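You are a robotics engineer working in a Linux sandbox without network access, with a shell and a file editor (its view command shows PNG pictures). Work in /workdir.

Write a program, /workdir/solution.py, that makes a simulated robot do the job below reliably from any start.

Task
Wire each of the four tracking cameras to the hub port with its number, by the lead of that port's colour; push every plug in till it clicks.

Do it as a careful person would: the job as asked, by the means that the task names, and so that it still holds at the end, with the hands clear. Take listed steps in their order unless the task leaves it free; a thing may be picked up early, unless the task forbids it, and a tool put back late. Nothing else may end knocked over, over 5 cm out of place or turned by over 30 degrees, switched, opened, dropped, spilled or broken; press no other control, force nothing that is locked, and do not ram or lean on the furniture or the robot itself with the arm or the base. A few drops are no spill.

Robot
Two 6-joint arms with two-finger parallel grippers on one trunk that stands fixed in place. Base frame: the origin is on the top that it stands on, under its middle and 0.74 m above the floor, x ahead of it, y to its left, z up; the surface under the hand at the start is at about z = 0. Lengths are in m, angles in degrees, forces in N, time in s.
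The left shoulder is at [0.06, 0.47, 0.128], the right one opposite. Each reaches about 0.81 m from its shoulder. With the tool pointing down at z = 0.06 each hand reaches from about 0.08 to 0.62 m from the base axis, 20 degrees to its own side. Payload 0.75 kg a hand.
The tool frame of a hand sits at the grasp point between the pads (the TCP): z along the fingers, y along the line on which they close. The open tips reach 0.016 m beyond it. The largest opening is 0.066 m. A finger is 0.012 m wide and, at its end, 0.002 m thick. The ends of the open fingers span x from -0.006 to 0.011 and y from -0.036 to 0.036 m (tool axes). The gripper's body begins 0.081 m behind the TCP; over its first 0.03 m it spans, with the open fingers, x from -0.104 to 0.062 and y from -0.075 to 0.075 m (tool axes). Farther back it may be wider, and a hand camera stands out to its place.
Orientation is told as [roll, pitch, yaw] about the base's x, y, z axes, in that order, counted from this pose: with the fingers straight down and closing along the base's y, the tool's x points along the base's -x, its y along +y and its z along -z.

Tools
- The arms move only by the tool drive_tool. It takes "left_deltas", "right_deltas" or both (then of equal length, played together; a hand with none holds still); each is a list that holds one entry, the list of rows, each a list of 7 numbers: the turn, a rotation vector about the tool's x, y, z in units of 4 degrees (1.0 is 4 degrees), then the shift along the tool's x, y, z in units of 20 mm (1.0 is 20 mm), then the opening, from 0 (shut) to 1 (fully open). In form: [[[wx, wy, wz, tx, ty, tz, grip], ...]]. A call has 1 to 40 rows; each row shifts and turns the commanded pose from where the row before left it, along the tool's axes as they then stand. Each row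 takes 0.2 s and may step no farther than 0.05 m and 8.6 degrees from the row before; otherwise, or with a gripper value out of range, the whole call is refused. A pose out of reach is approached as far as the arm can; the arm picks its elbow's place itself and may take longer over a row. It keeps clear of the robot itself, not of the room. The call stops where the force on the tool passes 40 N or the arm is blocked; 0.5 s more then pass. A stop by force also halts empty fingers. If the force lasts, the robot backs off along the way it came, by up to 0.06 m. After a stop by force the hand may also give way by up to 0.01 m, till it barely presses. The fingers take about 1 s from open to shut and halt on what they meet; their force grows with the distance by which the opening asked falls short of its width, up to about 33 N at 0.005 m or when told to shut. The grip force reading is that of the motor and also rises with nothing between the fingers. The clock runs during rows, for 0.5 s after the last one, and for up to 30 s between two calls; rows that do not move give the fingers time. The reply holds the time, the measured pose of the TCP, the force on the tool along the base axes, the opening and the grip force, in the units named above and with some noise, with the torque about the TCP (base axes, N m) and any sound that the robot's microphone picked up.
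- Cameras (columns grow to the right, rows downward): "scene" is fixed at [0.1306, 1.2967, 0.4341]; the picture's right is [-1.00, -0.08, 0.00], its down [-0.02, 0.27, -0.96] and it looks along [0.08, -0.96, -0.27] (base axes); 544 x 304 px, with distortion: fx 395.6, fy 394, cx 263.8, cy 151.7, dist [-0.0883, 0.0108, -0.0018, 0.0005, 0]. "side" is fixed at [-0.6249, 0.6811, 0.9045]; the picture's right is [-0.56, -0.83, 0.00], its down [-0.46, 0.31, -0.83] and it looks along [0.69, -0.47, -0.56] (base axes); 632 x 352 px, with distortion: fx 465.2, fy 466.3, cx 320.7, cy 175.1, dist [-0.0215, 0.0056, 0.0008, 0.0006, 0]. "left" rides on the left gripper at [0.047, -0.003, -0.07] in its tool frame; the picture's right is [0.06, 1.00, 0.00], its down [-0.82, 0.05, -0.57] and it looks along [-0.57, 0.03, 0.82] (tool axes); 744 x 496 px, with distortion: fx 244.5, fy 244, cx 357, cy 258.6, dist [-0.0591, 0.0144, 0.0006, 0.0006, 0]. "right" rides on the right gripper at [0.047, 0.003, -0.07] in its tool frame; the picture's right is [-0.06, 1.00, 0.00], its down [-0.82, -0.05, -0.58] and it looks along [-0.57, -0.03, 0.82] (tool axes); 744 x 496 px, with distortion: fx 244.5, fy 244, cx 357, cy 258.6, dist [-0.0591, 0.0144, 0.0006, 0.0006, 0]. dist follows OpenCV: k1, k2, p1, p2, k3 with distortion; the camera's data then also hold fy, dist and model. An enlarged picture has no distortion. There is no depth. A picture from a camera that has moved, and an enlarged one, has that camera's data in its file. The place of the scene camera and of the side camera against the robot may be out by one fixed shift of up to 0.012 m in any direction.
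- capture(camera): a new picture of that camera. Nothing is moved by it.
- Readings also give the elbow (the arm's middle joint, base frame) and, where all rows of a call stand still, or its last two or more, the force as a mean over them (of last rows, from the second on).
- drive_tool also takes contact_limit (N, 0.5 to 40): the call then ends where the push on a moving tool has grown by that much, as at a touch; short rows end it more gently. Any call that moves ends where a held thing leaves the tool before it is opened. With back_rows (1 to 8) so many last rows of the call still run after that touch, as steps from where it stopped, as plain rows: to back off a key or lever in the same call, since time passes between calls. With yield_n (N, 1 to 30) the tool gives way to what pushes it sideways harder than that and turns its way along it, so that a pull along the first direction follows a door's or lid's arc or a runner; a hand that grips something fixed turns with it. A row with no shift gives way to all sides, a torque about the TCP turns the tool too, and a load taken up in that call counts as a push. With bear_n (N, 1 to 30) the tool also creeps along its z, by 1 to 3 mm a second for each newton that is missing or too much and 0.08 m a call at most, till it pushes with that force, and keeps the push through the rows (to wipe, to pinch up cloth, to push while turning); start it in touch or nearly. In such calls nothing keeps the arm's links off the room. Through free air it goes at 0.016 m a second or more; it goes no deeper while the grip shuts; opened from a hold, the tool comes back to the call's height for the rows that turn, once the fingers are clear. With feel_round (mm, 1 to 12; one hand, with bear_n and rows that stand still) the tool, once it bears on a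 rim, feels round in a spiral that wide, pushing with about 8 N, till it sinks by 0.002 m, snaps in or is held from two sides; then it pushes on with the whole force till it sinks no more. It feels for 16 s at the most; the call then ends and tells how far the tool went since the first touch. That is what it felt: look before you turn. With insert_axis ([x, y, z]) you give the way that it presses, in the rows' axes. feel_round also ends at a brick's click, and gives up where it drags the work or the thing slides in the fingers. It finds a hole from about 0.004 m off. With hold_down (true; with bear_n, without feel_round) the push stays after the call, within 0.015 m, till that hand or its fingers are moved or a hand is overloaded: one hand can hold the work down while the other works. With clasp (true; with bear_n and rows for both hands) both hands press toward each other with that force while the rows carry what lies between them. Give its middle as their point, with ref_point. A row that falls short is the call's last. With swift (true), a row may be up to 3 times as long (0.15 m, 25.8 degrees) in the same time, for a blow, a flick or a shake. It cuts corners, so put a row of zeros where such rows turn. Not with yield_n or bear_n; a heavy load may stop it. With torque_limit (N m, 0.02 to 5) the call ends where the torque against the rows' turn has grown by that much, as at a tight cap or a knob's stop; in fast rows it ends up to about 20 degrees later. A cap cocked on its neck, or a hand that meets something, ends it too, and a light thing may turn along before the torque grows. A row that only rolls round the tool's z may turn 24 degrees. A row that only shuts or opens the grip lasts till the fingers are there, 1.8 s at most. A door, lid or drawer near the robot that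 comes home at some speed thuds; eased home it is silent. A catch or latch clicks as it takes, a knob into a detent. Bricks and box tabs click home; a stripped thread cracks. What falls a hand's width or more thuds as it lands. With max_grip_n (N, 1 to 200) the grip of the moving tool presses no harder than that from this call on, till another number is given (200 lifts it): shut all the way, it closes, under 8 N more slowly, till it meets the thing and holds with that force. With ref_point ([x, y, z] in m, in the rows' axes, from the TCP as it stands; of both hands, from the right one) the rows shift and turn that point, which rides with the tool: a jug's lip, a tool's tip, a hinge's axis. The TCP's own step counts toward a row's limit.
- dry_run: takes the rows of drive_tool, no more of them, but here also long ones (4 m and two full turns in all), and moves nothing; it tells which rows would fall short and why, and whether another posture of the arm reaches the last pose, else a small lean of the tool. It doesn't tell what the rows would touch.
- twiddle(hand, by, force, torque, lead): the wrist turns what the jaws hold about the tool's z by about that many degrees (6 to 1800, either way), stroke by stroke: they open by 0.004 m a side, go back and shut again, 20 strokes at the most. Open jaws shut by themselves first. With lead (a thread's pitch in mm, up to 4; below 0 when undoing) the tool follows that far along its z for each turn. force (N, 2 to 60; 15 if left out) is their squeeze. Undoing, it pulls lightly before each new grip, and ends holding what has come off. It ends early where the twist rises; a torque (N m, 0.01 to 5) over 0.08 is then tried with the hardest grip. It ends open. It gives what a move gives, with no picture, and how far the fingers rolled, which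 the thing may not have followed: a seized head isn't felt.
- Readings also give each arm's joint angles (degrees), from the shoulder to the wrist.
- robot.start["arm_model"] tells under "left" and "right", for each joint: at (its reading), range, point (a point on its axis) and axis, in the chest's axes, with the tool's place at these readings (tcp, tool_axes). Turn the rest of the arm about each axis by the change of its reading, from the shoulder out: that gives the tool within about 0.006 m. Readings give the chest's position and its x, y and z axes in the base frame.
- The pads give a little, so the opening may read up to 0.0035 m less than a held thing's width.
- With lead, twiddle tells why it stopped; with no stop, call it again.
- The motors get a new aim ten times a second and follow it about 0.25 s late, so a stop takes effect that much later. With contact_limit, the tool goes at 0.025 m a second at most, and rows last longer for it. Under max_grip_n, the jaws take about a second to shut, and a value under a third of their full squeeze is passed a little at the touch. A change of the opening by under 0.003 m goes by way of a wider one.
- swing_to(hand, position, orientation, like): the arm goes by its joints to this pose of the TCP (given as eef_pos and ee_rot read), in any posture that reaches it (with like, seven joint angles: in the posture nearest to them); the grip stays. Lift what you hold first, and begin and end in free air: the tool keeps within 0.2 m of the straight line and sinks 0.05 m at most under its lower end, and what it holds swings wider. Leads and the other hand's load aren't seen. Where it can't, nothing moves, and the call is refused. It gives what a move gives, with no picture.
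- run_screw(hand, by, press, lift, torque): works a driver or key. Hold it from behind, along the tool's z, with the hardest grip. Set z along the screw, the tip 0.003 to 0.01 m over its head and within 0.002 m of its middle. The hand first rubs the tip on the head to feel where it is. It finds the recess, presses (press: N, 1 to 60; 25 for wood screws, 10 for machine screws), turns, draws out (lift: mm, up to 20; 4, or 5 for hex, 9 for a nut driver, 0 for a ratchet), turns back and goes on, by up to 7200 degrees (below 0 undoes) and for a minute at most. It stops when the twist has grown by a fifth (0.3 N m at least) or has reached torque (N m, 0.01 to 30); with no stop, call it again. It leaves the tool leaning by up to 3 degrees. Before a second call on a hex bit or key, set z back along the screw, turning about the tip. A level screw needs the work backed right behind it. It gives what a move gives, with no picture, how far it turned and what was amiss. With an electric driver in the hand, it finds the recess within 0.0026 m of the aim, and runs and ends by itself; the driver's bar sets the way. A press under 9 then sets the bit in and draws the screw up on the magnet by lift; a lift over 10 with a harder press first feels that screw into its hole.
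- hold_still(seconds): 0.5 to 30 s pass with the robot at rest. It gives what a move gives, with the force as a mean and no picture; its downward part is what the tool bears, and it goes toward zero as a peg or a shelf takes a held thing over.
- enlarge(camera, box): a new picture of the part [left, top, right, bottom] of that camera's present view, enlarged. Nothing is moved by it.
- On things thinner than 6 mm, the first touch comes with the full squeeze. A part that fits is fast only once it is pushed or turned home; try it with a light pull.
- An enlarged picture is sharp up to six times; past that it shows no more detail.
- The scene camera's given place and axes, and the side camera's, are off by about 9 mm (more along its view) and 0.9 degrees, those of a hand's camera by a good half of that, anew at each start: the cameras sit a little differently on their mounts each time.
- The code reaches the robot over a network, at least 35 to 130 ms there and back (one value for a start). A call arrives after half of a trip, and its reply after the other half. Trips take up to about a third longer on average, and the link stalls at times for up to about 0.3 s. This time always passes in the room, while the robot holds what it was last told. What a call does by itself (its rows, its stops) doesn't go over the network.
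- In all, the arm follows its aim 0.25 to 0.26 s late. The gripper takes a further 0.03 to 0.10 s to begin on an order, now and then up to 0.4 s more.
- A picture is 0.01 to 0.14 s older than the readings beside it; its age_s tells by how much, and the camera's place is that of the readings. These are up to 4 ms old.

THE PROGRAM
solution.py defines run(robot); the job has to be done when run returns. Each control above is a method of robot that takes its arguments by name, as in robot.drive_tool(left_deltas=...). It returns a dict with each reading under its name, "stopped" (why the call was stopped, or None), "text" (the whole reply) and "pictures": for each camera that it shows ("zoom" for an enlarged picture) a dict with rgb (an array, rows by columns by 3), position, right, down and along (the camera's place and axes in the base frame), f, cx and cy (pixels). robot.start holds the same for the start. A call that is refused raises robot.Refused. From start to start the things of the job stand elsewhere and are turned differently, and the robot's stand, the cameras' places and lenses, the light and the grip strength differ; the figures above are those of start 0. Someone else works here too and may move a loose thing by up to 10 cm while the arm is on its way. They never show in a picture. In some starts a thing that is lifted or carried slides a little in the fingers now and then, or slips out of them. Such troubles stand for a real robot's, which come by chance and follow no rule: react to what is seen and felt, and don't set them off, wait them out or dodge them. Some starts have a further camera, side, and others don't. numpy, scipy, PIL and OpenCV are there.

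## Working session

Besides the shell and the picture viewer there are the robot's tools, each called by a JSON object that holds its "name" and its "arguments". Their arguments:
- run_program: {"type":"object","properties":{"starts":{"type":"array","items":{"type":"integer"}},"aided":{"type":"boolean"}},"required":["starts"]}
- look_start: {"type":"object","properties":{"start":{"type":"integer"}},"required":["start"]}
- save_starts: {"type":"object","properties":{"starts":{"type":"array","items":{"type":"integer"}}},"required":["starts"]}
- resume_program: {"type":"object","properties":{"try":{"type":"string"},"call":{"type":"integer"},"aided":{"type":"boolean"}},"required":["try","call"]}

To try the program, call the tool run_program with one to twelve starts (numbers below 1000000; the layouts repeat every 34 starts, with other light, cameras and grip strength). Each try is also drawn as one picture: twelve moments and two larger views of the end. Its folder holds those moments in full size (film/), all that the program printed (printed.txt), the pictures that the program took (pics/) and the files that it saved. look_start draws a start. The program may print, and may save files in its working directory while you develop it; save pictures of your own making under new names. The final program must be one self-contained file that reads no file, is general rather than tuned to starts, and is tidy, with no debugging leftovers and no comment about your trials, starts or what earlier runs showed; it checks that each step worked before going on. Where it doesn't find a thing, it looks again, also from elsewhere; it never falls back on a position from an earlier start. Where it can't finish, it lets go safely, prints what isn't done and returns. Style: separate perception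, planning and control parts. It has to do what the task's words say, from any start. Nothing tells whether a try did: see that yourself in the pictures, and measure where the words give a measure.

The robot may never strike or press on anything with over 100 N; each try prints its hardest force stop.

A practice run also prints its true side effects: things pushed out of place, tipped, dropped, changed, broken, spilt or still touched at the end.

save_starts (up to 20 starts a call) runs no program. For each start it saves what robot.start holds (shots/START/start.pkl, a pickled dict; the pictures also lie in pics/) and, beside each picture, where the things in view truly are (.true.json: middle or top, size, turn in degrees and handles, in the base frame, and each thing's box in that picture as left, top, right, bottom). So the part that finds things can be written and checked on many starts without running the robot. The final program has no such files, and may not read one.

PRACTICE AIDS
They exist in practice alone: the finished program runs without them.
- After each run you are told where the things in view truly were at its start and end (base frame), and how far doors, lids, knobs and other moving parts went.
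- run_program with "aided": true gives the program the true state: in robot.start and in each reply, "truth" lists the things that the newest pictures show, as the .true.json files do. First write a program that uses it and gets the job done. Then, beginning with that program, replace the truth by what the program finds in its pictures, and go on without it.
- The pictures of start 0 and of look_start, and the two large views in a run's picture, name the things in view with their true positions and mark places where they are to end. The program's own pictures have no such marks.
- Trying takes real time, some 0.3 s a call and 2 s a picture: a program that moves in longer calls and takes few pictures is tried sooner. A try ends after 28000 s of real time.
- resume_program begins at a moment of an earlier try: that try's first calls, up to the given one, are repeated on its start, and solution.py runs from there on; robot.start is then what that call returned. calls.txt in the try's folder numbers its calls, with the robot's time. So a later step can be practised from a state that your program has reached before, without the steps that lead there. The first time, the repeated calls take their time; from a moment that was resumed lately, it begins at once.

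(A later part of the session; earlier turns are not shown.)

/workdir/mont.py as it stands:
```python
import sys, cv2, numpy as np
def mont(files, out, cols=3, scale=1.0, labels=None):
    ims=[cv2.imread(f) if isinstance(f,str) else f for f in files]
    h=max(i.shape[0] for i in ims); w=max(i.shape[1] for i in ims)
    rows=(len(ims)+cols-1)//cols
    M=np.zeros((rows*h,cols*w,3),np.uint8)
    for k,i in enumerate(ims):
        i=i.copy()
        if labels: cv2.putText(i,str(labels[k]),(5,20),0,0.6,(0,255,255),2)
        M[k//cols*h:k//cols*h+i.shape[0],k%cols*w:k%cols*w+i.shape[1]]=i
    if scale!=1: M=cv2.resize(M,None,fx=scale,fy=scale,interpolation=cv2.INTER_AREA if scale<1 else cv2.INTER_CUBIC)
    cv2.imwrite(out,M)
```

View /workdir/v/a.png

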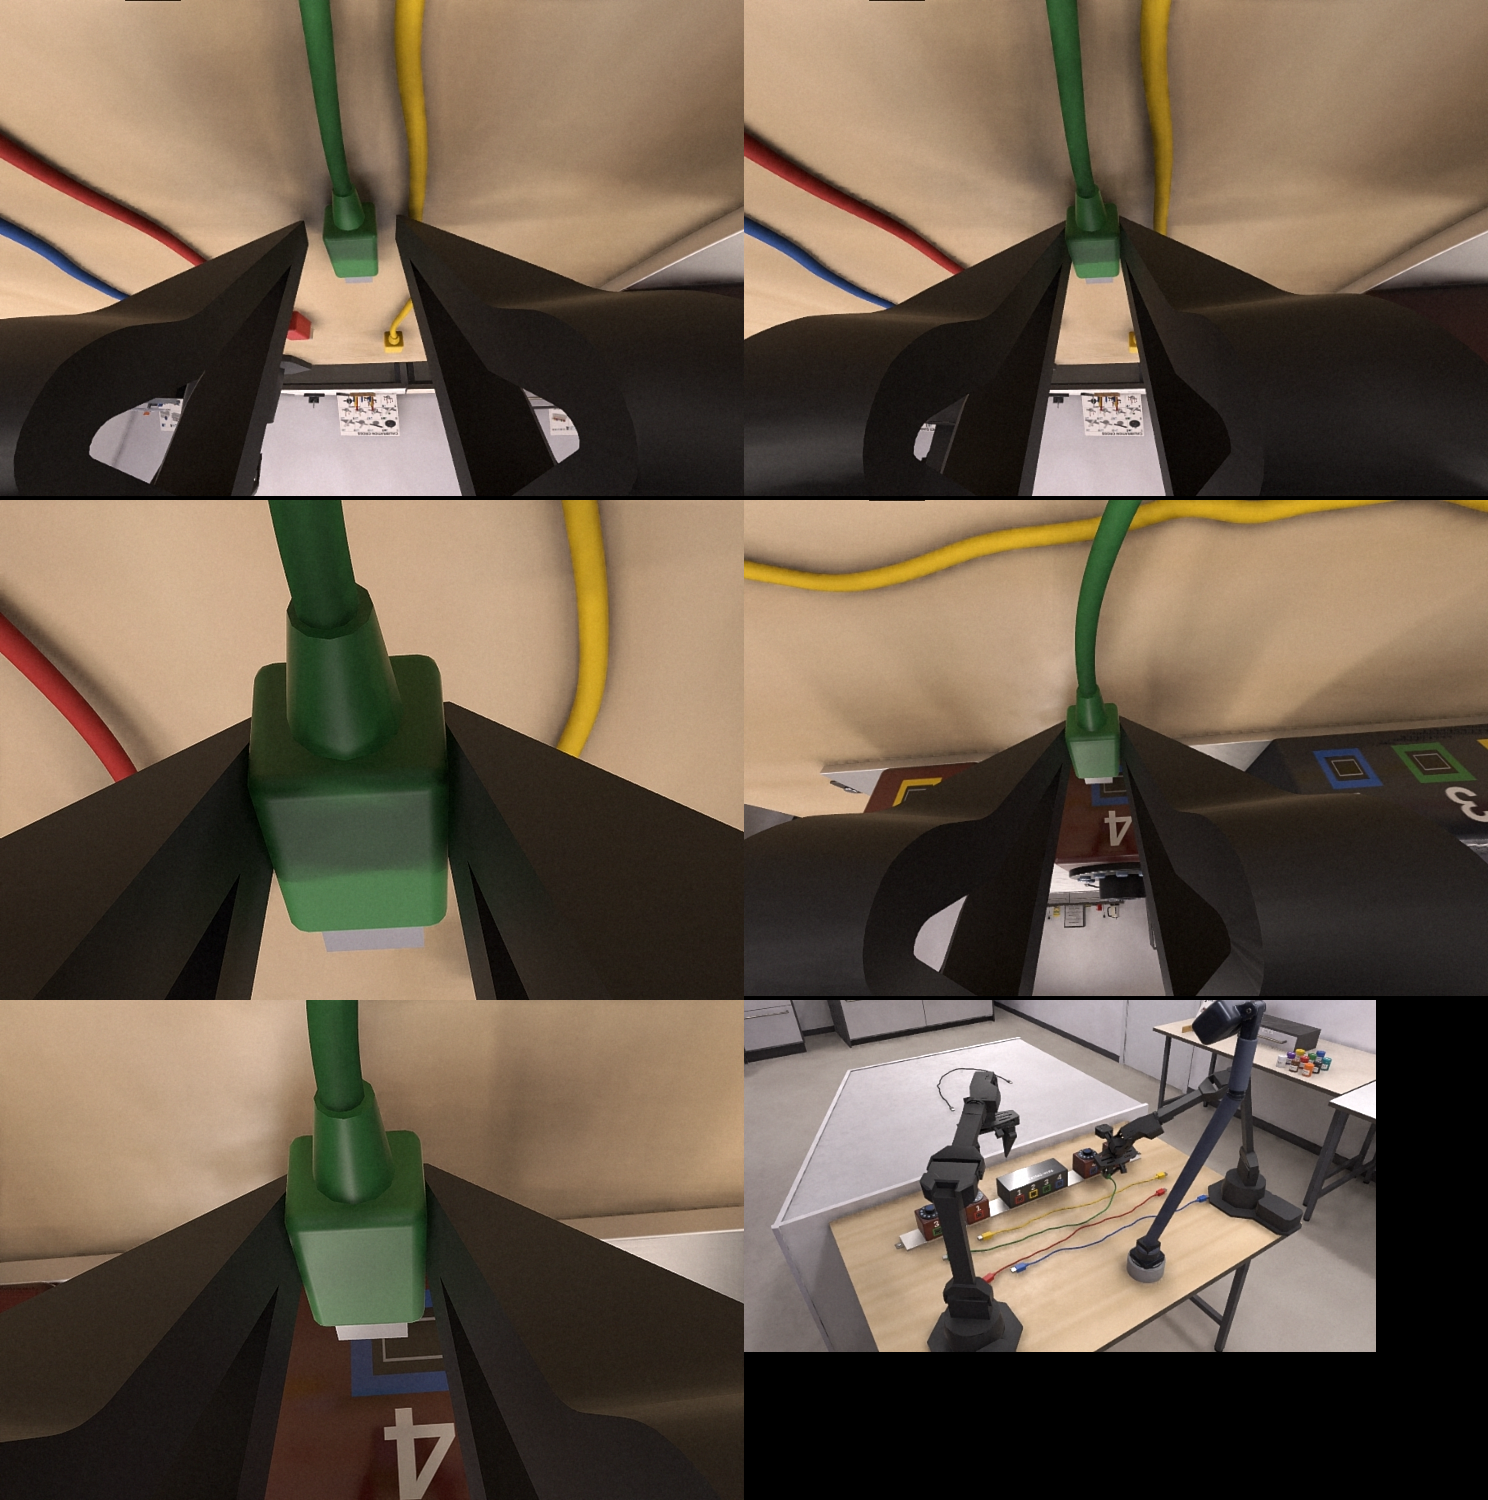

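```bash
cd /workdir; cat > m2.py <<'E'
import numpy as np,cv2,json,pickle
import matplotlib
E
python3 m2.py; cat > m2.py <<'E'
import numpy as np,cv2,json,pickle
np.set_printoptions(precision=2,suppress=True,linewidth=200)
H=np.zeros((256,360),np.float32)
tabs=[]
for i in range(36):
    s=pickle.load(open(f'shots/{i}/start.pkl','rb'))
    for c in ('left','right'):
        im=s['pictures'][c]['rgb']
        t=np.median(im[:150].reshape(-1,3),0); tabs.append(t)
        f=cv2.GaussianBlur(im,(0,0),0.7).astype(np.float32)[:260]
        n=f/t*np.array([200,168,132])
        hsv=cv2.cvtColor((n/255).astype(np.float32),cv2.COLOR_RGB2HSV)
        m=hsv[...,2]>0.2
        np.add.at(H,((hsv[...,1][m]*255).astype(int).clip(0,255),(hsv[...,0][m].astype(int)+60)%360),1)
tabs=np.array(tabs);print(tabs.min(0),tabs.mean(0),tabs.max(0)); r=tabs/tabs[:,:1];print(r.min(0),r.mean(0),r.max(0))
v=np.log1p(H);v=cv2.applyColorMap((v/v.max()*255).astype(np.uint8),cv2.COLORMAP_JET);v=cv2.resize(v,None,fx=3,fy=2,interpolation=0)
for h in range(0,360,20): cv2.putText(v,str(h-60),(h*3,500),0,0.4,(255,255,255)); cv2.line(v,(h*3,0),(h*3,512),(90,90,90))
for s in range(0,10): cv2.line(v,(0,int(s*51)),(1080,int(s*51)),(90,90,90))
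cv2.imwrite('v/a.png',v)
E
python3 m2.py
```

```text
[103.  85.  81.] [162.19 138.61 109.62] [221. 194. 155.]
[1.   0.8  0.59] [1.   0.85 0.68] [1.   0.91 0.79]Traceback (most recent call last):
  File "/workdir/m2.py", line 2, in <module>
    import matplotlib
ModuleNotFoundError: No module named 'matplotlib'
```

View /workdir/v/a.png

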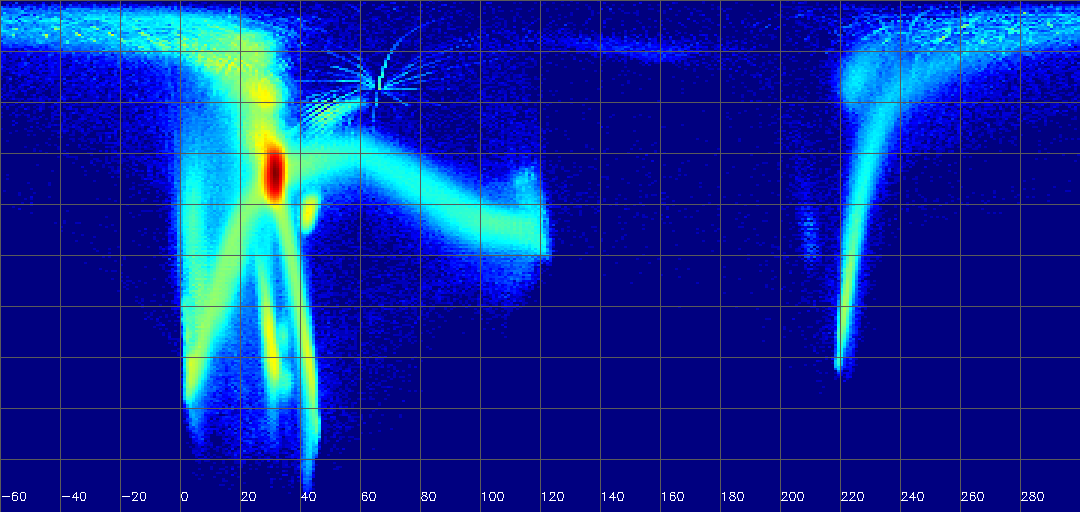

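```bash
mkdir -p /workdir/src; cd /workdir; cat > src/a_head.py <<'E'
"""Wire four tracking cameras to their hub ports with the leads of the ports' colours.

Each colour marks two sockets, one on a camera and one on the hub. The hand cameras find the
sockets and the loose plugs; a hand takes a plug from above, lines it up by sight and pushes it in.

Parts: geometry, perception, planning, control, job. Lengths are in m, angles in degrees.
A pose is a 4 x 4 matrix. Plug and socket frames have x along the way in, y left and z up.
"""
import itertools

import cv2
import numpy as np
from scipy.spatial.transform import Rotation

COLOURS = ("red", "yellow", "green", "blue")
HANDS = ("left", "right")

# A plug, about the middle of its body.
BODY = np.array([0.029, 0.017, 0.015])
BODY_ROUNDING = 0.0015
TIP = np.array([0.012, 0.012, 0.008])
TIP_CHAMFER = 0.0012
BOOT_LENGTH, BOOT_RADII = 0.012, (0.005, 0.0033)
NOSE = BODY[0] / 2 + TIP[0]

# A socket's print, width by height: the coloured frame outside and inside, and the metal rim.
FRAME_OUTER = np.array([0.029, 0.0259])
FRAME_INNER = np.array([0.0191, 0.0164])
RIM = np.array([0.0139, 0.010])


# ======================================================================== geometry

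def rot(axis, degrees):
    return Rotation.from_euler(axis, degrees, degrees=True).as_matrix()


def pose(position=(0.0, 0.0, 0.0), turn=None):
    matrix = np.eye(4)
    matrix[:3, 3] = position
    if turn is not None:
        matrix[:3, :3] = turn
    return matrix


def inverse(matrix):
    return pose(-matrix[:3, :3].T @ matrix[:3, 3], matrix[:3, :3].T)


def apply(matrix, points):
    return np.asarray(points, float) @ matrix[:3, :3].T + matrix[:3, 3]


def shifted(matrix, step):
    return pose(matrix[:3, 3] + step, matrix[:3, :3])


def turn_vector(turn):
    """The rotation vector of a rotation matrix, in degrees."""
    return Rotation.from_matrix(turn).as_rotvec(degrees=True)


def turn_matrix(vector):
    return Rotation.from_rotvec(vector, degrees=True).as_matrix()


def heading(matrix):
    return float(np.degrees(np.arctan2(matrix[1, 0], matrix[0, 0])))


def wrap(degrees):
    return (degrees + 180.0) % 360.0 - 180.0


def unit(vectors):
    vectors = np.asarray(vectors, float)
    return vectors / (np.linalg.norm(vectors, axis=-1, keepdims=True) + 1e-12)


E
cat > src/b_view.py <<'E'
# ======================================================================== perception

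TABLE_TINT = np.array([1.19, 1.0, 0.786])
# Hue range and least saturation of each lead, once the picture is white balanced.
HUES = {"red": (-18, 15, 0.40), "yellow": (37, 60, 0.50), "green": (72, 165, 0.17),
        "blue": (200, 250, 0.25)}
# The direction in RGB in which each socket frame differs from the dark face round it.
FRAME_TINTS = {"red": (0.90, -0.30, -0.30), "yellow": (0.35, 0.60, -0.72),
               "green": (-0.55, 0.80, -0.25), "blue": (-0.62, -0.10, 0.78)}


def white_balance(picture):
    """Channel gains that give the table, which fills the top of a hand picture, its known tint."""
    rgb = picture["rgb"]
    seen = np.median(rgb[:rgb.shape[0] // 4].reshape(-1, 3), axis=0) + 1.0
    return np.clip(TABLE_TINT * seen[1] / seen, 0.8, 1.25)


class View:
    """A white balanced picture with the geometry of its camera."""

    def __init__(self, picture, gains):
        self.rgb = picture["rgb"].astype(np.float32) * np.float32(gains / 255.0)
        self.height, self.width = self.rgb.shape[:2]
        self.focal = np.array([picture["f"], picture.get("fy", picture["f"])], float)
        self.centre = np.array([picture["cx"], picture["cy"]], float)
        self.dist = np.array(picture.get("dist", np.zeros(5)), float)
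        u, _, v = np.linalg.svd(np.array([picture["right"], picture["down"], picture["along"]]).T)
        self.pose = pose(picture["position"], u @ v)
        self.eye = self.pose[:3, 3]
        self._hsv = None
        self._members = {}

    def project(self, points):
        """Pixels of base frame points; those far off the optical axis go outside the picture."""
        local = (np.asarray(points, float) - self.eye) @ self.pose[:3, :3]
        depth = np.maximum(local[..., 2], 1e-4)
        x, y = local[..., 0] / depth, local[..., 1] / depth
        r2 = np.minimum(x * x + y * y, 5.0)
        k1, k2, p1, p2, k3 = self.dist
        gain = 1 + r2 * (k1 + r2 * (k2 + r2 * k3))
        bent = np.stack([x * gain + 2 * p1 * x * y + p2 * (r2 + 2 * x * x),
                         y * gain + 2 * p2 * x * y + p1 * (r2 + 2 * y * y)], axis=-1)
        return np.where(x[..., None] ** 2 + y[..., None] ** 2 < 5.0,
                        bent * self.focal + self.centre, -1000.0)

    def rays(self, pixels):
        matrix = np.array([[self.focal[0], 0, self.centre[0]], [0, self.focal[1], self.centre[1]],
                           [0, 0, 1]])
        flat = cv2.undistortPoints(np.asarray(pixels, float).reshape(-1, 1, 2), matrix, self.dist)
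        return unit(np.c_[flat.reshape(-1, 2), np.ones(len(flat))] @ self.pose[:3, :3].T)

    def inside(self, pixels, margin=0.0):
        limit = np.array([self.width, self.height]) - 1 - margin
        return np.all((pixels >= margin) & (pixels <= limit), axis=-1)

    def pixels_per_metre(self, point):
        return self.focal[0] / max((point - self.eye) @ self.pose[:3, 2], 0.02)

    def hsv(self):
        if self._hsv is None:
            self._hsv = cv2.cvtColor(cv2.GaussianBlur(self.rgb, (0, 0), 0.8), cv2.COLOR_RGB2HSV)
        return self._hsv

    def member(self, colour):
        """How surely each pixel has a lead's colour, from 0 to 1."""
        if colour not in self._members:
            low, high, least = HUES[colour]
            hue, saturation, value = cv2.split(self.hsv())
            off = np.abs(wrap(hue - (low + high) / 2)) - (high - low) / 2
            self._members[colour] = (np.clip(0.5 - off / 5, 0, 1)
                                     * np.clip(0.5 + (saturation - least) / 0.1, 0, 1)
                                     * np.clip((saturation * value - 0.015) / 0.025, 0, 1)
                                     ).astype(np.float32)
        return self._members[colour]


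def sample(image, pixels):
    """Bilinear samples of an image at a two dimensional array of pixels; 0 outside it."""
    return cv2.remap(image, np.ascontiguousarray(pixels, np.float32), None, cv2.INTER_LINEAR)


# ------------------------------------------------------------------------ fitting edges

PROFILE_STEP = 0.5


def profiles(image, pixels, normals, reach, spread):
    """The image along each normal, averaged across it; also the offsets sampled."""
    offsets = np.arange(-reach - 4, reach + 4.01, PROFILE_STEP)
    along = pixels[:, None] + offsets[None, :, None] * normals[:, None]
    across = normals[:, None, ::-1] * (1, -1)
    lines = [sample(image, along + k * spread * across) for k in (-1, -0.5, 0, 0.5, 1)]
    return np.mean(lines, axis=0), offsets


def slope(lines):
    """The change of each profile from one pixel before to one pixel after."""
    return np.roll(lines, -2, axis=1) - np.roll(lines, 2, axis=1)


def peaks(response, offsets, reach, choice=None):
    """Place (to a part of a pixel) and height of the best peak of each row within reach."""
    rows = np.arange(len(response))
    crest = (response >= np.roll(response, 1, axis=1)) & (response >= np.roll(response, -1, axis=1))
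    merit = (response if choice is None else choice) * crest * (np.abs(offsets) <= reach)
    best = np.clip(np.argmax(merit * (1 - 0.3 * (offsets / reach) ** 2), axis=1), 2,
                   len(offsets) - 3)
    before, at, after = (response[rows, best + k] for k in (-2, 0, 2))
    part = np.clip((after - before) / np.maximum(2 * at - before - after, 1e-6), -1, 1)
    return offsets[best] + part * PROFILE_STEP, np.maximum(merit[rows, best], 0)


def outward_normals(view, points, tangents, outwards):
    """Pixels of edge points and their picture normals, turned to the side of `outwards`."""
    pixels = view.project(points)
    normals = unit(view.project(points + 1e-4 * tangents) - pixels)[:, ::-1] * (1, -1)
    side = np.sum((view.project(points + 1e-4 * outwards) - pixels) * normals, axis=1)
    return pixels, normals * np.where(side < 0, -1.0, 1.0)[:, None]


def solve_pose(view, current, points, targets, normals, weights, prior, sigma, slack):
    """The pose that puts model points on their edges, with a robust loss and a prior.

    `sigma` holds the prior's spread along and about its own axes; `slack` is the pixel error
    beyond which an edge point is taken for an outlier. Returns the pose and the pixel errors.
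    """
    def moved(matrix, step):
        return matrix @ pose(step[:3], turn_matrix(step[3:]))

    def errors(matrix):
        return np.sum((view.project(apply(matrix, points)) - targets) * normals, axis=1)

    probes = np.diag([1e-5] * 3 + [0.02] * 3)
    stiffness = 1 / np.asarray(sigma, float)
    for width in (4 * slack, 2 * slack, slack, slack):
        error = errors(current)
        jacobian = np.stack([(errors(moved(current, p)) - error) / p.sum() for p in probes], axis=1)
        trust = np.sqrt(weights) / (1 + (error / width) ** 2) / slack
        off = inverse(prior) @ current
        off = np.r_[off[:3, 3], turn_vector(off[:3, :3])]
        step = np.linalg.lstsq(np.vstack([jacobian * trust[:, None], np.diag(stiffness)]),
                               -np.r_[error * trust, off * stiffness], rcond=None)[0]
        current = moved(current, step)
    return current, errors(current)


E
cat > src/c_socket.py <<'E'
# ------------------------------------------------------------------------ sockets

def socket_edges(count=9):
    """Points on a socket's print: place, tangent, outward direction, rectangle and side."""
    rows = []
    for ring, size in enumerate((FRAME_OUTER, FRAME_INNER, RIM)):
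        for side, (y, z) in enumerate(((1, 0), (-1, 0), (0, 1), (0, -1))):
            for s in np.linspace(-0.8, 0.8, count):
                place = (0, (y + s * abs(z)) * size[0] / 2, (z + s * abs(y)) * size[1] / 2)
                rows.append((*place, 0, abs(z), abs(y), 0, y, z, ring, side))
    rows = np.array(rows)
    return rows[:, :3], rows[:, 3:6], rows[:, 6:9], rows[:, 9].astype(int), rows[:, 10].astype(int)


def fit_socket(view, colour, guess, sigma, reach=0.002, hidden=None):
    """Refine a socket's pose. Returns it with the share of each rectangle's sides that was seen.

    `hidden` tells which base frame points something in the hand covers.
    """
    points, tangents, outwards, ring, side = socket_edges()
    tint = view.rgb @ np.float32(FRAME_TINTS[colour])
    light = view.rgb.mean(axis=2)
    scale = view.pixels_per_metre(guess[:3, 3])
    current, good = guess, np.zeros(len(points), bool)
    for span in (reach, reach / 2, 0.0007, 0.0005):
        span = max(span * scale, 1.5)
        turn = current[:3, :3].T
        world = apply(current, points)
        pixels, normals = outward_normals(view, world, tangents @ turn, outwards @ turn)
        spread = max(0.0007 * scale, 0.7)
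        lines, offsets = profiles(tint, pixels, normals, span, spread)
        response = slope(lines) * np.where(ring == 0, -1, 1)[:, None]
        lines, _ = profiles(light, pixels, normals, span, spread)
        gap = int(np.clip(0.0006 * scale, 1.5, 4) / PROFILE_STEP)
        ridge = lines - (np.roll(lines, gap, axis=1) + np.roll(lines, -gap, axis=1)) / 2
        response[ring == 2] = ridge[ring == 2]
        found, strength = peaks(response, offsets, span)
        usable = view.inside(pixels, span + 4) & (strength > 0.008) & ((ring < 2) | (scale > 2500))
        if hidden is not None:
            usable &= ~hidden(world)
        if usable.sum() < 8:
            return current, np.zeros((3, 4))
        weights = usable * np.clip(strength / 0.03, 0, 1)
        slack = max(0.5, span / 6)
        current, error = solve_pose(view, current, points, pixels + found[:, None] * normals,
                                    normals, weights, guess, sigma, slack)
        good = usable & (np.abs(error) < max(0.6, 0.00017 * scale))
    seen = [[good[(ring == r) & (side == s)].mean() for s in range(4)] for r in range(3)]
    return current, np.array(seen)


def frame_response(tint, step):
    """How well a coloured frame, upright and of the right size, is centred at each map cell."""
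    outer, inner = FRAME_OUTER / 2 / step, FRAME_INNER / 2 / step
    middle, band = (outer + inner) / 2, (outer - inner).mean()
    thin = max(1, int(round(band / 2)))
    contrasts = []
    for axis in (0, 1):
        length = int(inner[1 - axis]) * 2 - 1
        strip = cv2.blur(tint, (thin, length) if axis == 0 else (length, thin))
        for sign in (-1, 1):
            on, out, within = (np.roll(strip, sign * int(round(d)), axis=1 - axis) for d in
                               (middle[axis], middle[axis] + band, middle[axis] - band))
            contrasts += [on - out, on - within]
    contrasts = np.sort(contrasts, axis=0)
    return (contrasts[0] + contrasts[1]) / 2


def search_sockets(view, colour, faces, width, height, count):
    """Likely poses of sockets of a colour on the given trial faces, best first."""
    step = 0.001
    y, z = np.meshgrid(np.arange(-width, width, step), np.arange(-height, height, step))
    cells = np.stack([np.zeros_like(y), y, z], axis=-1)
    tint = view.rgb @ np.float32(FRAME_TINTS[colour])
    if view.pixels_per_metre(faces[0][:3, 3]) > 2 / step:
        tint = cv2.GaussianBlur(tint, (0, 0), 1.5)
    finds = []
    for face in faces:
        pixels = view.project(apply(face, cells))
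        response = frame_response(sample(tint, pixels), step) * view.inside(pixels)
        tops = (response > 0.012) & (response >= cv2.dilate(response, np.ones((15, 15))))
        finds += [(response[i, j], face @ pose(cells[i, j])) for i, j in np.argwhere(tops)]
    best = []
    for _, found in sorted(finds, key=lambda find: -find[0]):
        ray = unit(found[:3, 3] - view.eye)
        if len(best) < count and all(ray @ unit(b[:3, 3] - view.eye) < 0.9992 for b in best):
            best.append(found)
    return best


E
cat > build.py <<'E'
import glob,sys
def text(dev=False):
    t=''.join(open(f).read() for f in sorted(glob.glob('/workdir/src/*.py')))
    return t
def load():
    import types
    m=types.ModuleType('sol'); open('/workdir/_lib.py','w').write(text())
    exec(compile(text(),'/workdir/_lib.py','exec'),m.__dict__); return m
E
cat > dev.py <<'E'
import build,json,cv2,pickle,glob,time,numpy as np
from mont import mont
np.set_printoptions(precision=4,suppress=True,linewidth=200)
S=build.load()
def pic(path):
    path=path.replace('.png','')
    d={k:(np.array(v) if isinstance(v,list) else v) for k,v in json.load(open(path+'.json')).items()}
    d['rgb']=cv2.imread(path+'.png')[...,::-1].copy(); return d
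def view(path,hand=None):
    import os
    d=os.path.dirname(path); p=pic(path)
    if hand is None:
        hand='left' if 'left' in path else 'right' if 'right' in path else None
    if hand is None:
        hand='left' if False else 'right'
    return S.View(p,S.white_balance(pic(f'{d}/000_{hand}')))
def bgr(v,g=1.0): return (np.clip(v.rgb[...,::-1],0,1)**g*255).astype(np.uint8).copy()
def dots(im,uv,c=(0,255,255),r=1):
    for u in np.asarray(uv).reshape(-1,2): cv2.circle(im,(int(u[0]*8),int(u[1]*8)),int(r*8),c,-1,cv2.LINE_AA,3)
def desc(T): return '%s %s'%(np.round(T[:3,3]*1000,1),np.round(S.Rotation.from_matrix(T[:3,:3]).as_euler('xyz',degrees=True),1))
E
cat > t1.py <<'E'
from dev import *
d='runs/005_start0/pics/'
ims=[]
for n in ['011_right','012_zoom','015_right','016_zoom','018_right','019_zoom','021_right','022_zoom','025_right','027_right','029_right','057_right','002_right']:
    v=view(d+n); im=bgr(v)
    t=time.time()
    for c in S.COLOURS:
        faces=[S.pose([x,v.eye[1],0.04],S.rot('z',a)) for x in np.arange(0.40,0.47,0.015) for a in (0,)]
        for g in S.search_sockets(v,c,faces,0.4,0.05,3):
            T,seen=S.fit_socket(v,c,g,[0.03]*3+[5]*3)
            if seen[:2].mean()>0.3: print(n,c,desc(T),np.round(seen.mean(1),2))
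            dots(im,v.project(S.apply(T,S.socket_edges()[0])))
    ims.append(im)
print(time.time()-t)
mont([ims[i] for i in (5,9,11,12)],'v/a.png',2)
E
python3 t1.py
```

```text
011_right blue [ 425.1 -146.6   42.7] [-1.  -0.5  1.4] [1. 1. 0.]
012_zoom blue [ 425.2 -146.5   42.7] [-0.8 -0.6  1.4] [1.   1.   0.64]
015_right blue [ 421.4 -144.2   42.6] [-0.8 -0.5  1.3] [1. 1. 0.]
016_zoom blue [ 421.3 -144.    42.5] [-0.6 -0.1  1.9] [1.   1.   0.61]
018_right blue [ 422.  -141.7   43.7] [-0.3 -0.4  1.8] [1. 1. 0.]
018_right blue [417.1  -3.3  42.8] [-0.9 -2.2  0.6] [0.56 0.75 0.75]
019_zoom blue [ 422.1 -141.6   43.8] [-0.4 -0.7  1.8] [1.  1.  0.5]
021_right red [ 392.6 -275.4   45. ] [1.7 2.  6.7] [0.33 0.36 0.25]
021_right blue [ 419.8 -145.7   41.6] [-0.7 -0.5  1.3] [1. 1. 0.]
022_zoom blue [ 420.4 -145.6   41.9] [-0.7 -0.5  1.4] [1.  1.  0.5]
025_right red [425.8 160.4  36.8] [ 1.6 -3.1  3.9] [0.64 0.64 0.  ]
025_right yellow [415.5 144.5  42.6] [-0.  -1.5  1.4] [0.5  0.81 0.  ]
025_right blue [ 423.3 -143.5   44.8] [-0.4 -0.6  1. ] [1. 1. 0.]
027_right yellow [420.7  46.5  44.6] [-1.  -0.8 -0.2] [0.86 1.   0.  ]
027_right green [421.   46.6  44.4] [-0.9 -0.2  0. ] [0.89 1.   0.  ]
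027_right blue [422.1  -3.4  44.9] [-0.5 -0.7  0.5] [1. 1. 0.]
029_right yellow [420.4  45.8  43.1] [-0.7 -0.3  0.8] [0.97 1.   0.  ]
029_right yellow [420.4  46.   51.9] [-0.9  0.8  0.7] [0.44 0.33 0.  ]
029_right green [420.2  45.8  43.2] [-0.7 -0.3  0.5] [0.97 1.   0.  ]
029_right blue [421.3  -3.9  43.6] [-0.4 -0.9  2.3] [1. 1. 0.]
057_right red [413.1  94.1  45.2] [-0.6 -1.1  1.3] [1. 1. 0.]
057_right red [411.3 142.8  45.2] [-0.4 -1.3  1.1] [1. 1. 0.]
057_right red [ 425.2 -271.7   45.8] [-0.2  0.1  1.3] [1. 1. 0.]
057_right yellow [413.   94.   45.2] [-0.6 -1.1  1.3] [1. 1. 0.]
057_right yellow [ 425.9 -271.9   45.5] [-0.2  0.2  1.2] [1. 1. 0.]
057_right yellow [411.4 142.9  45.1] [-0.5 -1.3  1.2] [1. 1. 0.]
057_right green [413.9  44.3  45.7] [-0.2 -1.4  1.1] [1. 1. 0.]
057_right green [414.8  96.2  44.2] [-1.1  0.4  1.7] [0.83 0.94 0.  ]
057_right green [ 429.3 -272.9   43.6] [-0.4 -0.3  0.3] [0.97 0.92 0.  ]
057_right blue [ 420.9 -142.4   45.6] [-0.7 -0.7  0.4] [1. 1. 0.]
057_right blue [414.6  -5.5  46.4] [-0.4 -1.6  0.6] [1. 1. 0.]
002_right red [ 427.9 -277.    48.3] [-0.2 -0.9  1. ] [1. 1. 0.]
002_right yellow [ 428.4 -277.1   47.9] [-0.4 -0.9  1. ] [1. 1. 0.]
002_right blue [ 428.4 -148.1   44.5] [-1.1 -0.1  0.8] [1.   0.92 0.  ]
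0.3227248191833496
```

View /workdir/v/a.png

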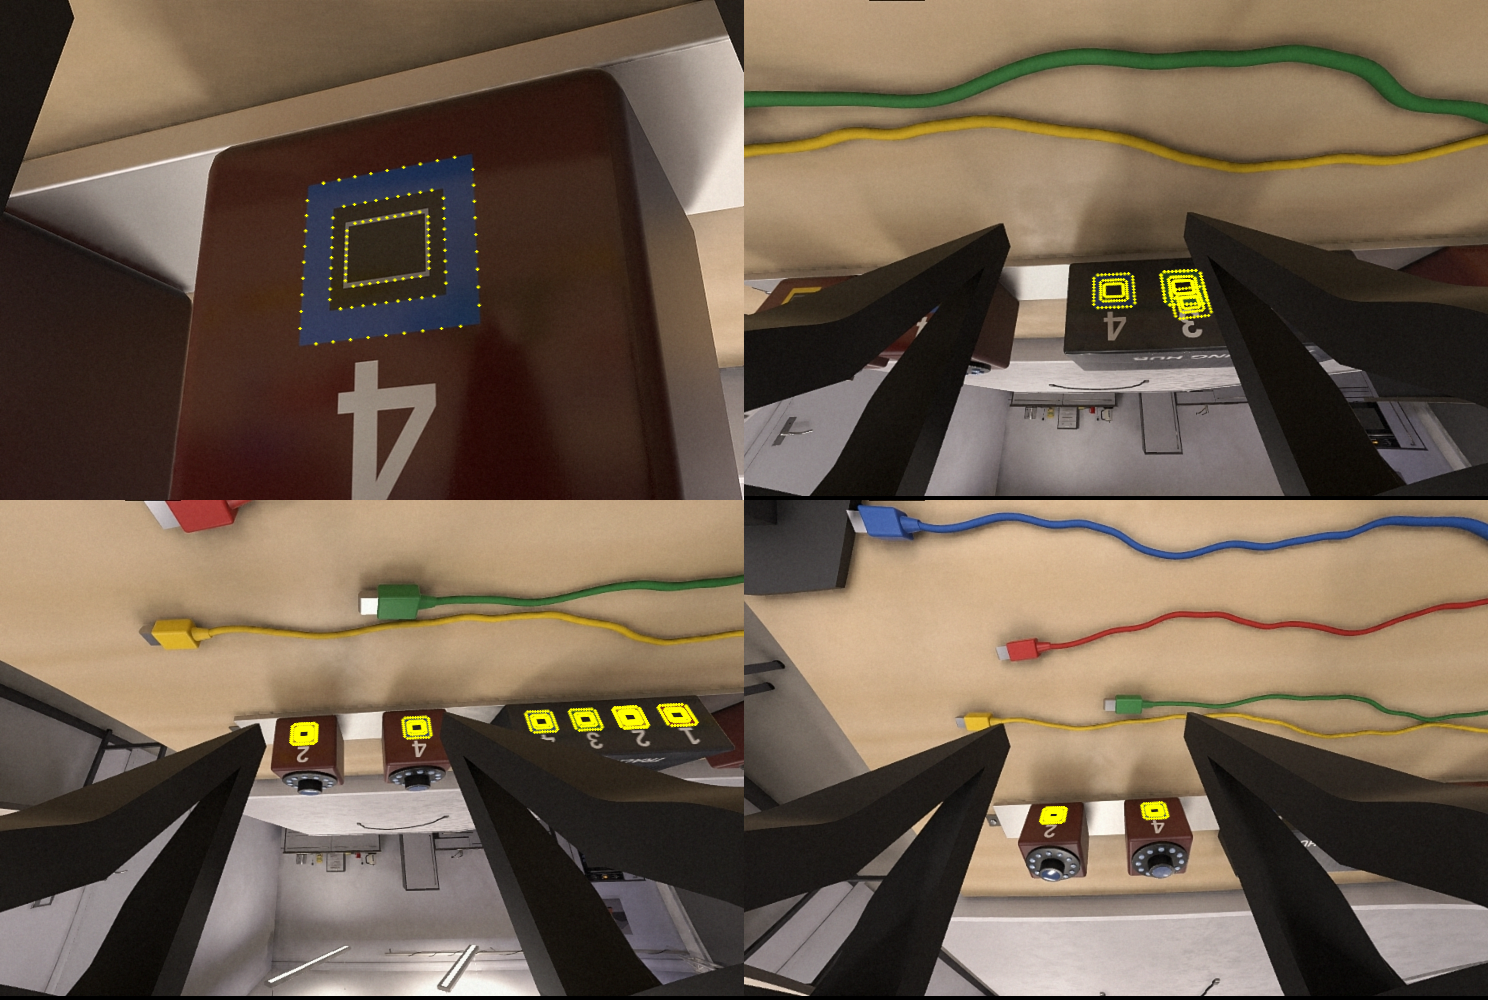

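```bash
cd /workdir; cat > t2.py <<'E'
from dev import *
from scipy.optimize import least_squares
d='runs/005_start0/pics/'
obs=[]
pts,tan,out,ring,side=S.socket_edges(15)
for n in ['012_zoom','016_zoom','019_zoom','022_zoom']:
    v=view(d+n)
    g=S.search_sockets(v,'blue',[S.pose([x,v.eye[1],0.04]) for x in np.arange(0.40,0.47,0.015)],0.2,0.05,1)[0]
    T,_=S.fit_socket(v,'blue',g,[0.03]*3+[5]*3)
    px,nr=S.outward_normals(v,S.apply(T,pts),tan@T[:3,:3].T,out@T[:3,:3].T)
    L,off=S.profiles(v.rgb@np.float32(S.FRAME_TINTS['blue']),px,nr,6,3); r=S.slope(L)*np.where(ring==0,-1,1)[:,None]
    L,_=S.profiles(v.rgb.mean(2),px,nr,6,3); r[ring==2]=(L-(np.roll(L,7,1)+np.roll(L,-7,1))/2)[ring==2]
    f,s=S.peaks(r,off,6); obs.append((v,T,px+f[:,None]*nr,nr))
def model(x):
    h=np.r_[0.0145,0.0145,x[0],x[0],x[1:9]].reshape(3,4); P=pts.copy()
    for k in range(len(P)):
        a=1 if side[k]<2 else 2; P[k,a]=np.sign(P[k,a])*h[ring[k],side[k]]
    return P
def res(x):
    P=model(x);r=[]
    for k,(v,T,t,nr) in enumerate(obs):
        y=x[9+6*k:15+6*k]; r.append(((v.project(S.apply(T@S.pose(y[:3],S.turn_matrix(y[3:])),P))-t)*nr).sum(1))
    return np.concatenate(r)
s=least_squares(res,np.r_[.013,.0095,.0095,.008,.008,.007,.007,.005,.005,np.zeros(24)],loss='soft_l1',x_scale=np.r_[[1e-3]*9,([1e-3]*3+[1]*3)*4])
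print(s.x[:9]*1000,np.std(s.fun)); print(s.x[9:].reshape(4,6))
E
python3 t2.py
```

```text
[12.8704  9.5235  9.5393  8.1934  8.0822  6.8722  6.7715  4.7021  4.9978] 0.32414763163215904
[[-0.0002  0.      0.0001  0.0143  0.358  -0.0019]
 [-0.0001  0.      0.0001 -0.0395  0.8857 -0.1985]
 [-0.0006  0.0002  0.0002  0.1499  0.1766  0.5336]
 [-0.0006 -0.0002  0.0002 -0.1634  0.2978 -0.5826]]
```

```bash
cd /workdir; sed -i 's/^FRAME_OUTER = .*/FRAME_OUTER = np.array([0.029, 0.0258])/; s/^FRAME_INNER = .*/FRAME_INNER = np.array([0.0191, 0.0163])/; s/^RIM = .*/RIM = np.array([0.0136, 0.0097])/' src/a_head.py
cat > src/d_plug.py <<'E'
# ------------------------------------------------------------------------ plugs

def box_outline(eye, centre, size, rounding, spacing=0.0012):
    """Points on the outline of a rounded box seen from `eye`, with tangents and normals."""
    half = np.asarray(size) / 2 - rounding
    rows = [np.zeros((0, 9))]
    for a in range(3):
        b, c = (a + 1) % 3, (a + 2) % 3
        tangent = np.eye(3)[a]
        for sb, sc in itertools.product((-1, 1), repeat=2):
            corner = np.array(centre, float)
            corner[[b, c]] += sb * half[b], sc * half[c]
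            normal = unit(np.cross(tangent, corner - eye))
            normal *= np.sign(normal[b] * sb + normal[c] * sc)
            if normal[b] * sb >= 0 and normal[c] * sc >= 0:
                run = np.linspace(-1, 1, int(2 * half[a] / spacing)) * (half[a] - 0.0007)
                points = corner + rounding * normal + run[:, None] * tangent
                rows.append(np.c_[points, np.tile(np.r_[tangent, normal], (len(run), 1))])
    return np.vstack(rows)


def behind_box(eye, points, half):
    """Whether the line of sight to each point passes through a box about the origin."""
    ray = points - eye
    ray = np.where(np.abs(ray) < 1e-9, 1e-9, ray)
    crossings = np.stack([(-half - eye) / ray, (half - eye) / ray])
    enter, leave = crossings.min(axis=0).max(axis=1), crossings.max(axis=0).min(axis=1)
    return (enter < leave) & (enter < 1)


def plug_edges(eye):
    """Outline points of a plug's body and metal tip as seen from `eye`, and which are metal."""
    body = box_outline(eye, (0, 0, 0), BODY, BODY_ROUNDING)
    length = TIP[0] - TIP_CHAMFER
    tip = box_outline(eye, (BODY[0] / 2 + length / 2, 0, 0), (length, *TIP[1:]), 0.0, 0.0008)
    tip = tip[~behind_box(eye, tip[:, :3], BODY / 2 + 0.0003)]
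    rows = np.vstack([body, tip])
    return rows[:, :3], rows[:, 3:6], rows[:, 6:], np.arange(len(rows)) >= len(body)


def fit_plug(view, colour, guess, sigma, reach=0.003, prior=None):
    """Refine a plug's pose. Returns it with the shares of body and tip outline that were seen."""
    member = view.member(colour)
    scale = view.pixels_per_metre(guess[:3, 3])
    prior = guess if prior is None else prior
    current, seen = guess, (0.0, 0.0)
    for stage, span in enumerate((reach, reach, reach / 2, 0.001, 0.0006, 0.0005)):
        span = max(span * scale, 1.5)
        points, tangents, outwards, metal = plug_edges(apply(inverse(current), view.eye))
        turn = current[:3, :3].T
        pixels, normals = outward_normals(view, apply(current, points), tangents @ turn,
                                          outwards @ turn)
        spread = max(0.0004 * scale, 0.7)
        lines, offsets = profiles(view.rgb, pixels, normals, span, spread)
        change = np.linalg.norm(slope(lines), axis=2)
        own, _ = profiles(member, pixels, normals, span, spread)
        inner, outer = np.roll(own, 6, axis=1), np.roll(own, -6, axis=1)
        fitting = np.where(metal[:, None], (1 - inner) * (stage > 1), np.maximum(inner - outer, 0))
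        found, strength = peaks(change, offsets, span, np.minimum(change, 0.3) * fitting)
        usable = view.inside(pixels, 4) & (strength > 0.015)
        if usable.sum() < 10:
            return current, (0.0, 0.0)
        weights = usable * np.clip(strength / 0.1, 0, 1)
        current, error = solve_pose(view, current, points, pixels + found[:, None] * normals,
                                    normals, weights, prior, sigma, max(0.6, span / 5))
        good = usable & (np.abs(error) < max(0.7, 0.00022 * scale))
        seen = (good[~metal].mean(), good[metal].mean() if metal.any() else 0.0)
    return current, seen


E
cat > t3.py <<'E'
from dev import *
from scipy.optimize import least_squares
items=[('runs/005_start0/pics/005_zoom',S.pose([0.2952,-0.178,0.0075],S.rot('z',-94))),('runs/005_start0/pics/009_zoom',S.pose([0.291,-0.178,0.0075],S.rot('z',-94))),
('runs/006_start0/pics/014_zoom',S.pose([0.291,-0.178,0.0075+0.0523],S.rot('z',-94))),('runs/006_start0/pics/019_zoom',S.pose([0.3645,-0.149,0.047]))]
ims=[];obs=[]
for n,g in items:
    v=view(n); im=bgr(v,0.6)
    t=time.time();T,seen=S.fit_plug(v,'green',g,[0.01]*3+[8]*3); print(desc(T),seen,time.time()-t)
    pts,tan,out,metal=S.plug_edges(S.apply(S.inverse(T),v.eye))
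    dots(im,v.project(S.apply(T,pts)),(0,0,255)); ims.append(im[:,150:600])
    px,nr=S.outward_normals(v,S.apply(T,pts),tan@T[:3,:3].T,out@T[:3,:3].T)
    L,off=S.profiles(v.rgb,px,nr,10,3); f,s=S.peaks(np.linalg.norm(S.slope(L),axis=2),off,10)
    dots(im,(px+f[:,None]*nr)[s>0.08],(255,255,0))
    obs.append((v,T,pts,out,metal,px+f[:,None]*nr,nr,s>0.08))
mont(ims,'v/a.png',4)
def res(x):
    r=[]
    for k,(v,T,pts,out,metal,t,nr,ok) in enumerate(obs):
        P=pts.copy(); b=~metal
        core=P[b]-S.BODY_ROUNDING*out[b]; h=S.BODY/2-S.BODY_ROUNDING
        P[b]=core/h*(np.array([x[0],17,15])/2000-x[1]/1000)+x[1]/1000*out[b]
        P[metal]=np.c_[x[0]/2000+(P[metal,0]-S.BODY[0]/2)/(S.TIP[0]-S.TIP_CHAMFER)*x[2]/1000,P[metal,1]/S.TIP[1]*x[3]/1000,P[metal,2]/S.TIP[2]*x[4]/1000]
        y=x[5+6*k:11+6*k]; r.append(((v.project(S.apply(T@S.pose(y[:3]/1000,S.turn_matrix(y[3:])),P))-t)*nr).sum(1)[ok])
    return np.concatenate(r)
s=least_squares(res,np.r_[29,1.5,10.8,12,8,np.zeros(24)],loss='cauchy',f_scale=0.7)
print(s.x[:5],np.median(np.abs(s.fun)));print(s.x[5:].reshape(4,6))
E
python3 t3.py
```

```text
[ 293.8 -178.1   11.6] [ -0.5  -5.  -94.4] (np.float64(0.75), np.float64(0.88)) 0.07566356658935547
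[ 291.4 -174.2   13.2] [  1.1  -3.7 -92.7] (np.float64(0.6309523809523809), np.float64(1.0)) 0.06951665878295898
[ 289.4 -174.4   67. ] [ -0.8  -0.8 -94.8] (np.float64(0.6190476190476191), np.float64(1.0)) 0.06856846809387207
[ 361.5 -151.5   54. ] [ 0.1 -0.4  0. ] (np.float64(0.6904761904761905), np.float64(1.0)) 0.04812026023864746
[28.1458  1.8295 11.1592 11.8888  8.3393] 0.14918895455625425
[[-0.1592 -0.8333  2.1708  1.6313  4.6354  1.656 ]
 [ 0.2334  0.0479  0.6575  0.3388  3.0898 -0.1545]
 [-1.0464  0.038   0.3555  0.1506  0.0545  0.0273]
 [-0.7663  0.0047  0.2315  0.1884  0.0452  0.0911]]
```

View /workdir/v/a.png

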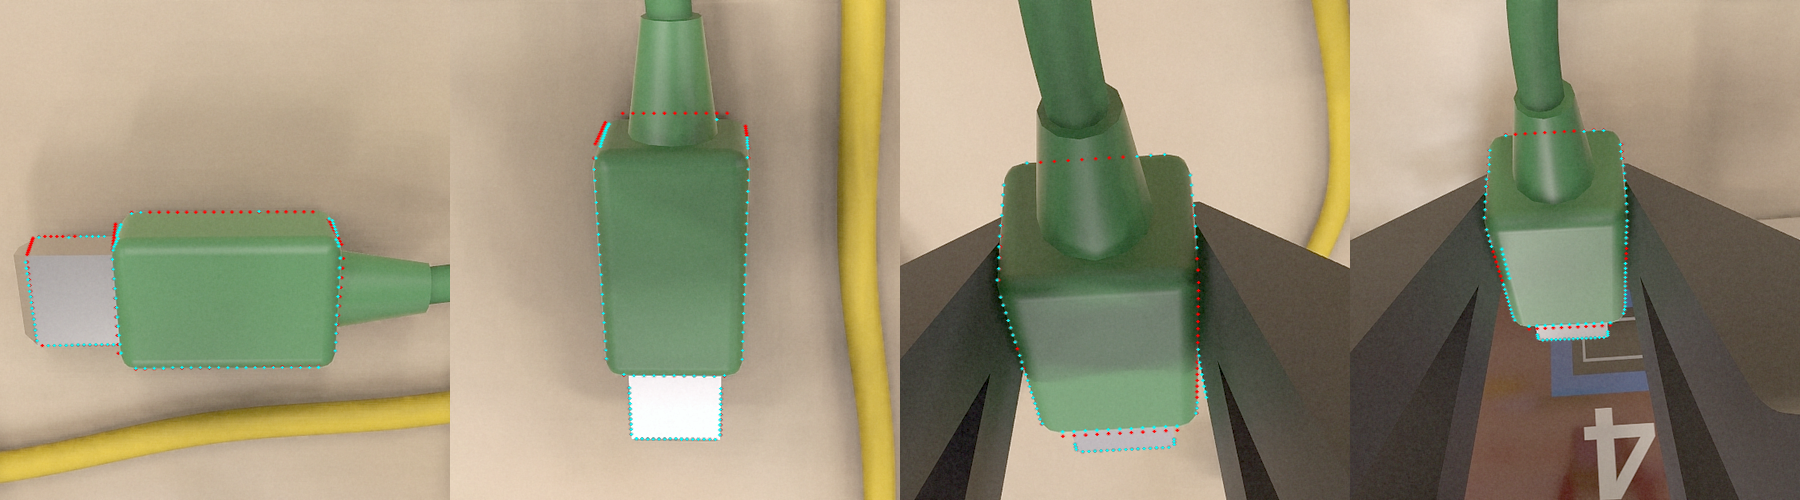

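```bash
cd /workdir; sed -i 's/^BODY = .*/BODY = np.array([0.028, 0.017, 0.015])/; s/^BODY_ROUNDING = .*/BODY_ROUNDING = 0.0018/; s/^TIP = .*/TIP = np.array([0.0128, 0.012, 0.0084])/; s/^TIP_CHAMFER = .*/TIP_CHAMFER = 0.0016/' src/a_head.py
python3 t3.py
cat > t4.py <<'E'
from dev import *
from scipy.optimize import least_squares
R0=np.diag([-1.,1,-1])
def tool(r,h): return S.pose(r[h+'_eef_pos'],S.rot('xyz',r[h+'_ee_rot'])@R0)
L=pickle.load(open('runs/006_start0/log.pkl','rb'))+pickle.load(open('runs/005_start0/log.pkl','rb'))
caps=[r for t,r in L if t=='cap']
g=S.white_balance(pic('runs/006_start0/pics/000_right'))
# hand-picked silhouette points, run 6 picture 8 (half open) and run 5 picture 2 (open)
ims=[]
for r in (caps[1],caps[5]):
    v=S.View(r['pictures']['right'],g); T=tool(r['pose'],'right'); o=r['pose']['right_opening']
    print(desc(S.inverse(T)@v.pose),o)
    im=cv2.resize(bgr(v,0.5)[170:370,200:520],None,fx=3,fy=3,interpolation=cv2.INTER_CUBIC)
    for s in (-1,1):
        P=np.array([[0.006,s*(o/2+.002),.016],[0.006,s*o/2,.016],[-0.006,s*o/2,.016]])
        dots(im,(v.project(S.apply(T,P))-(200,170))*3+1,(0,0,255),2)
    ims.append(im)
mont(ims,'v/a.png',2)
E
python3 t4.py
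```

```text
[ 293.1 -177.8   13.4] [  0.6  -0.6 -92.8] (np.float64(0.85), np.float64(0.94)) 0.05791640281677246
[ 291.4 -174.8   13.5] [  1.   -0.4 -92.8] (np.float64(0.7875), np.float64(1.0)) 0.055182456970214844
[ 289.  -188.1   54. ] [ -0.9  -0.2 -94.3] (np.float64(0.25), np.float64(0.0)) 0.05631709098815918
[ 360.5 -151.5   54.3] [ 0.2 -0.2  0.1] (np.float64(0.775), np.float64(1.0)) 0.05619668960571289
[28.1979  1.9051 11.1972 11.9408  8.0659] 0.15783031018885915
[[-0.1226 -0.1046  0.293  -0.4445  0.0802  0.1072]
 [-0.2273  0.0675  0.2772  0.6136 -0.2002 -0.0417]
 [-0.9386  0.1118  0.0624 -0.7451  6.5312  0.5092]
 [ 0.0745 -0.025  -0.0488  0.0499 -0.3123  0.0511]]
[ 46.5   3.5 -70.1] [-35.1  -0.   93.4] 0.033
[ 46.6   1.9 -70.4] [-35.1  -0.   93.4] 0.0659
```

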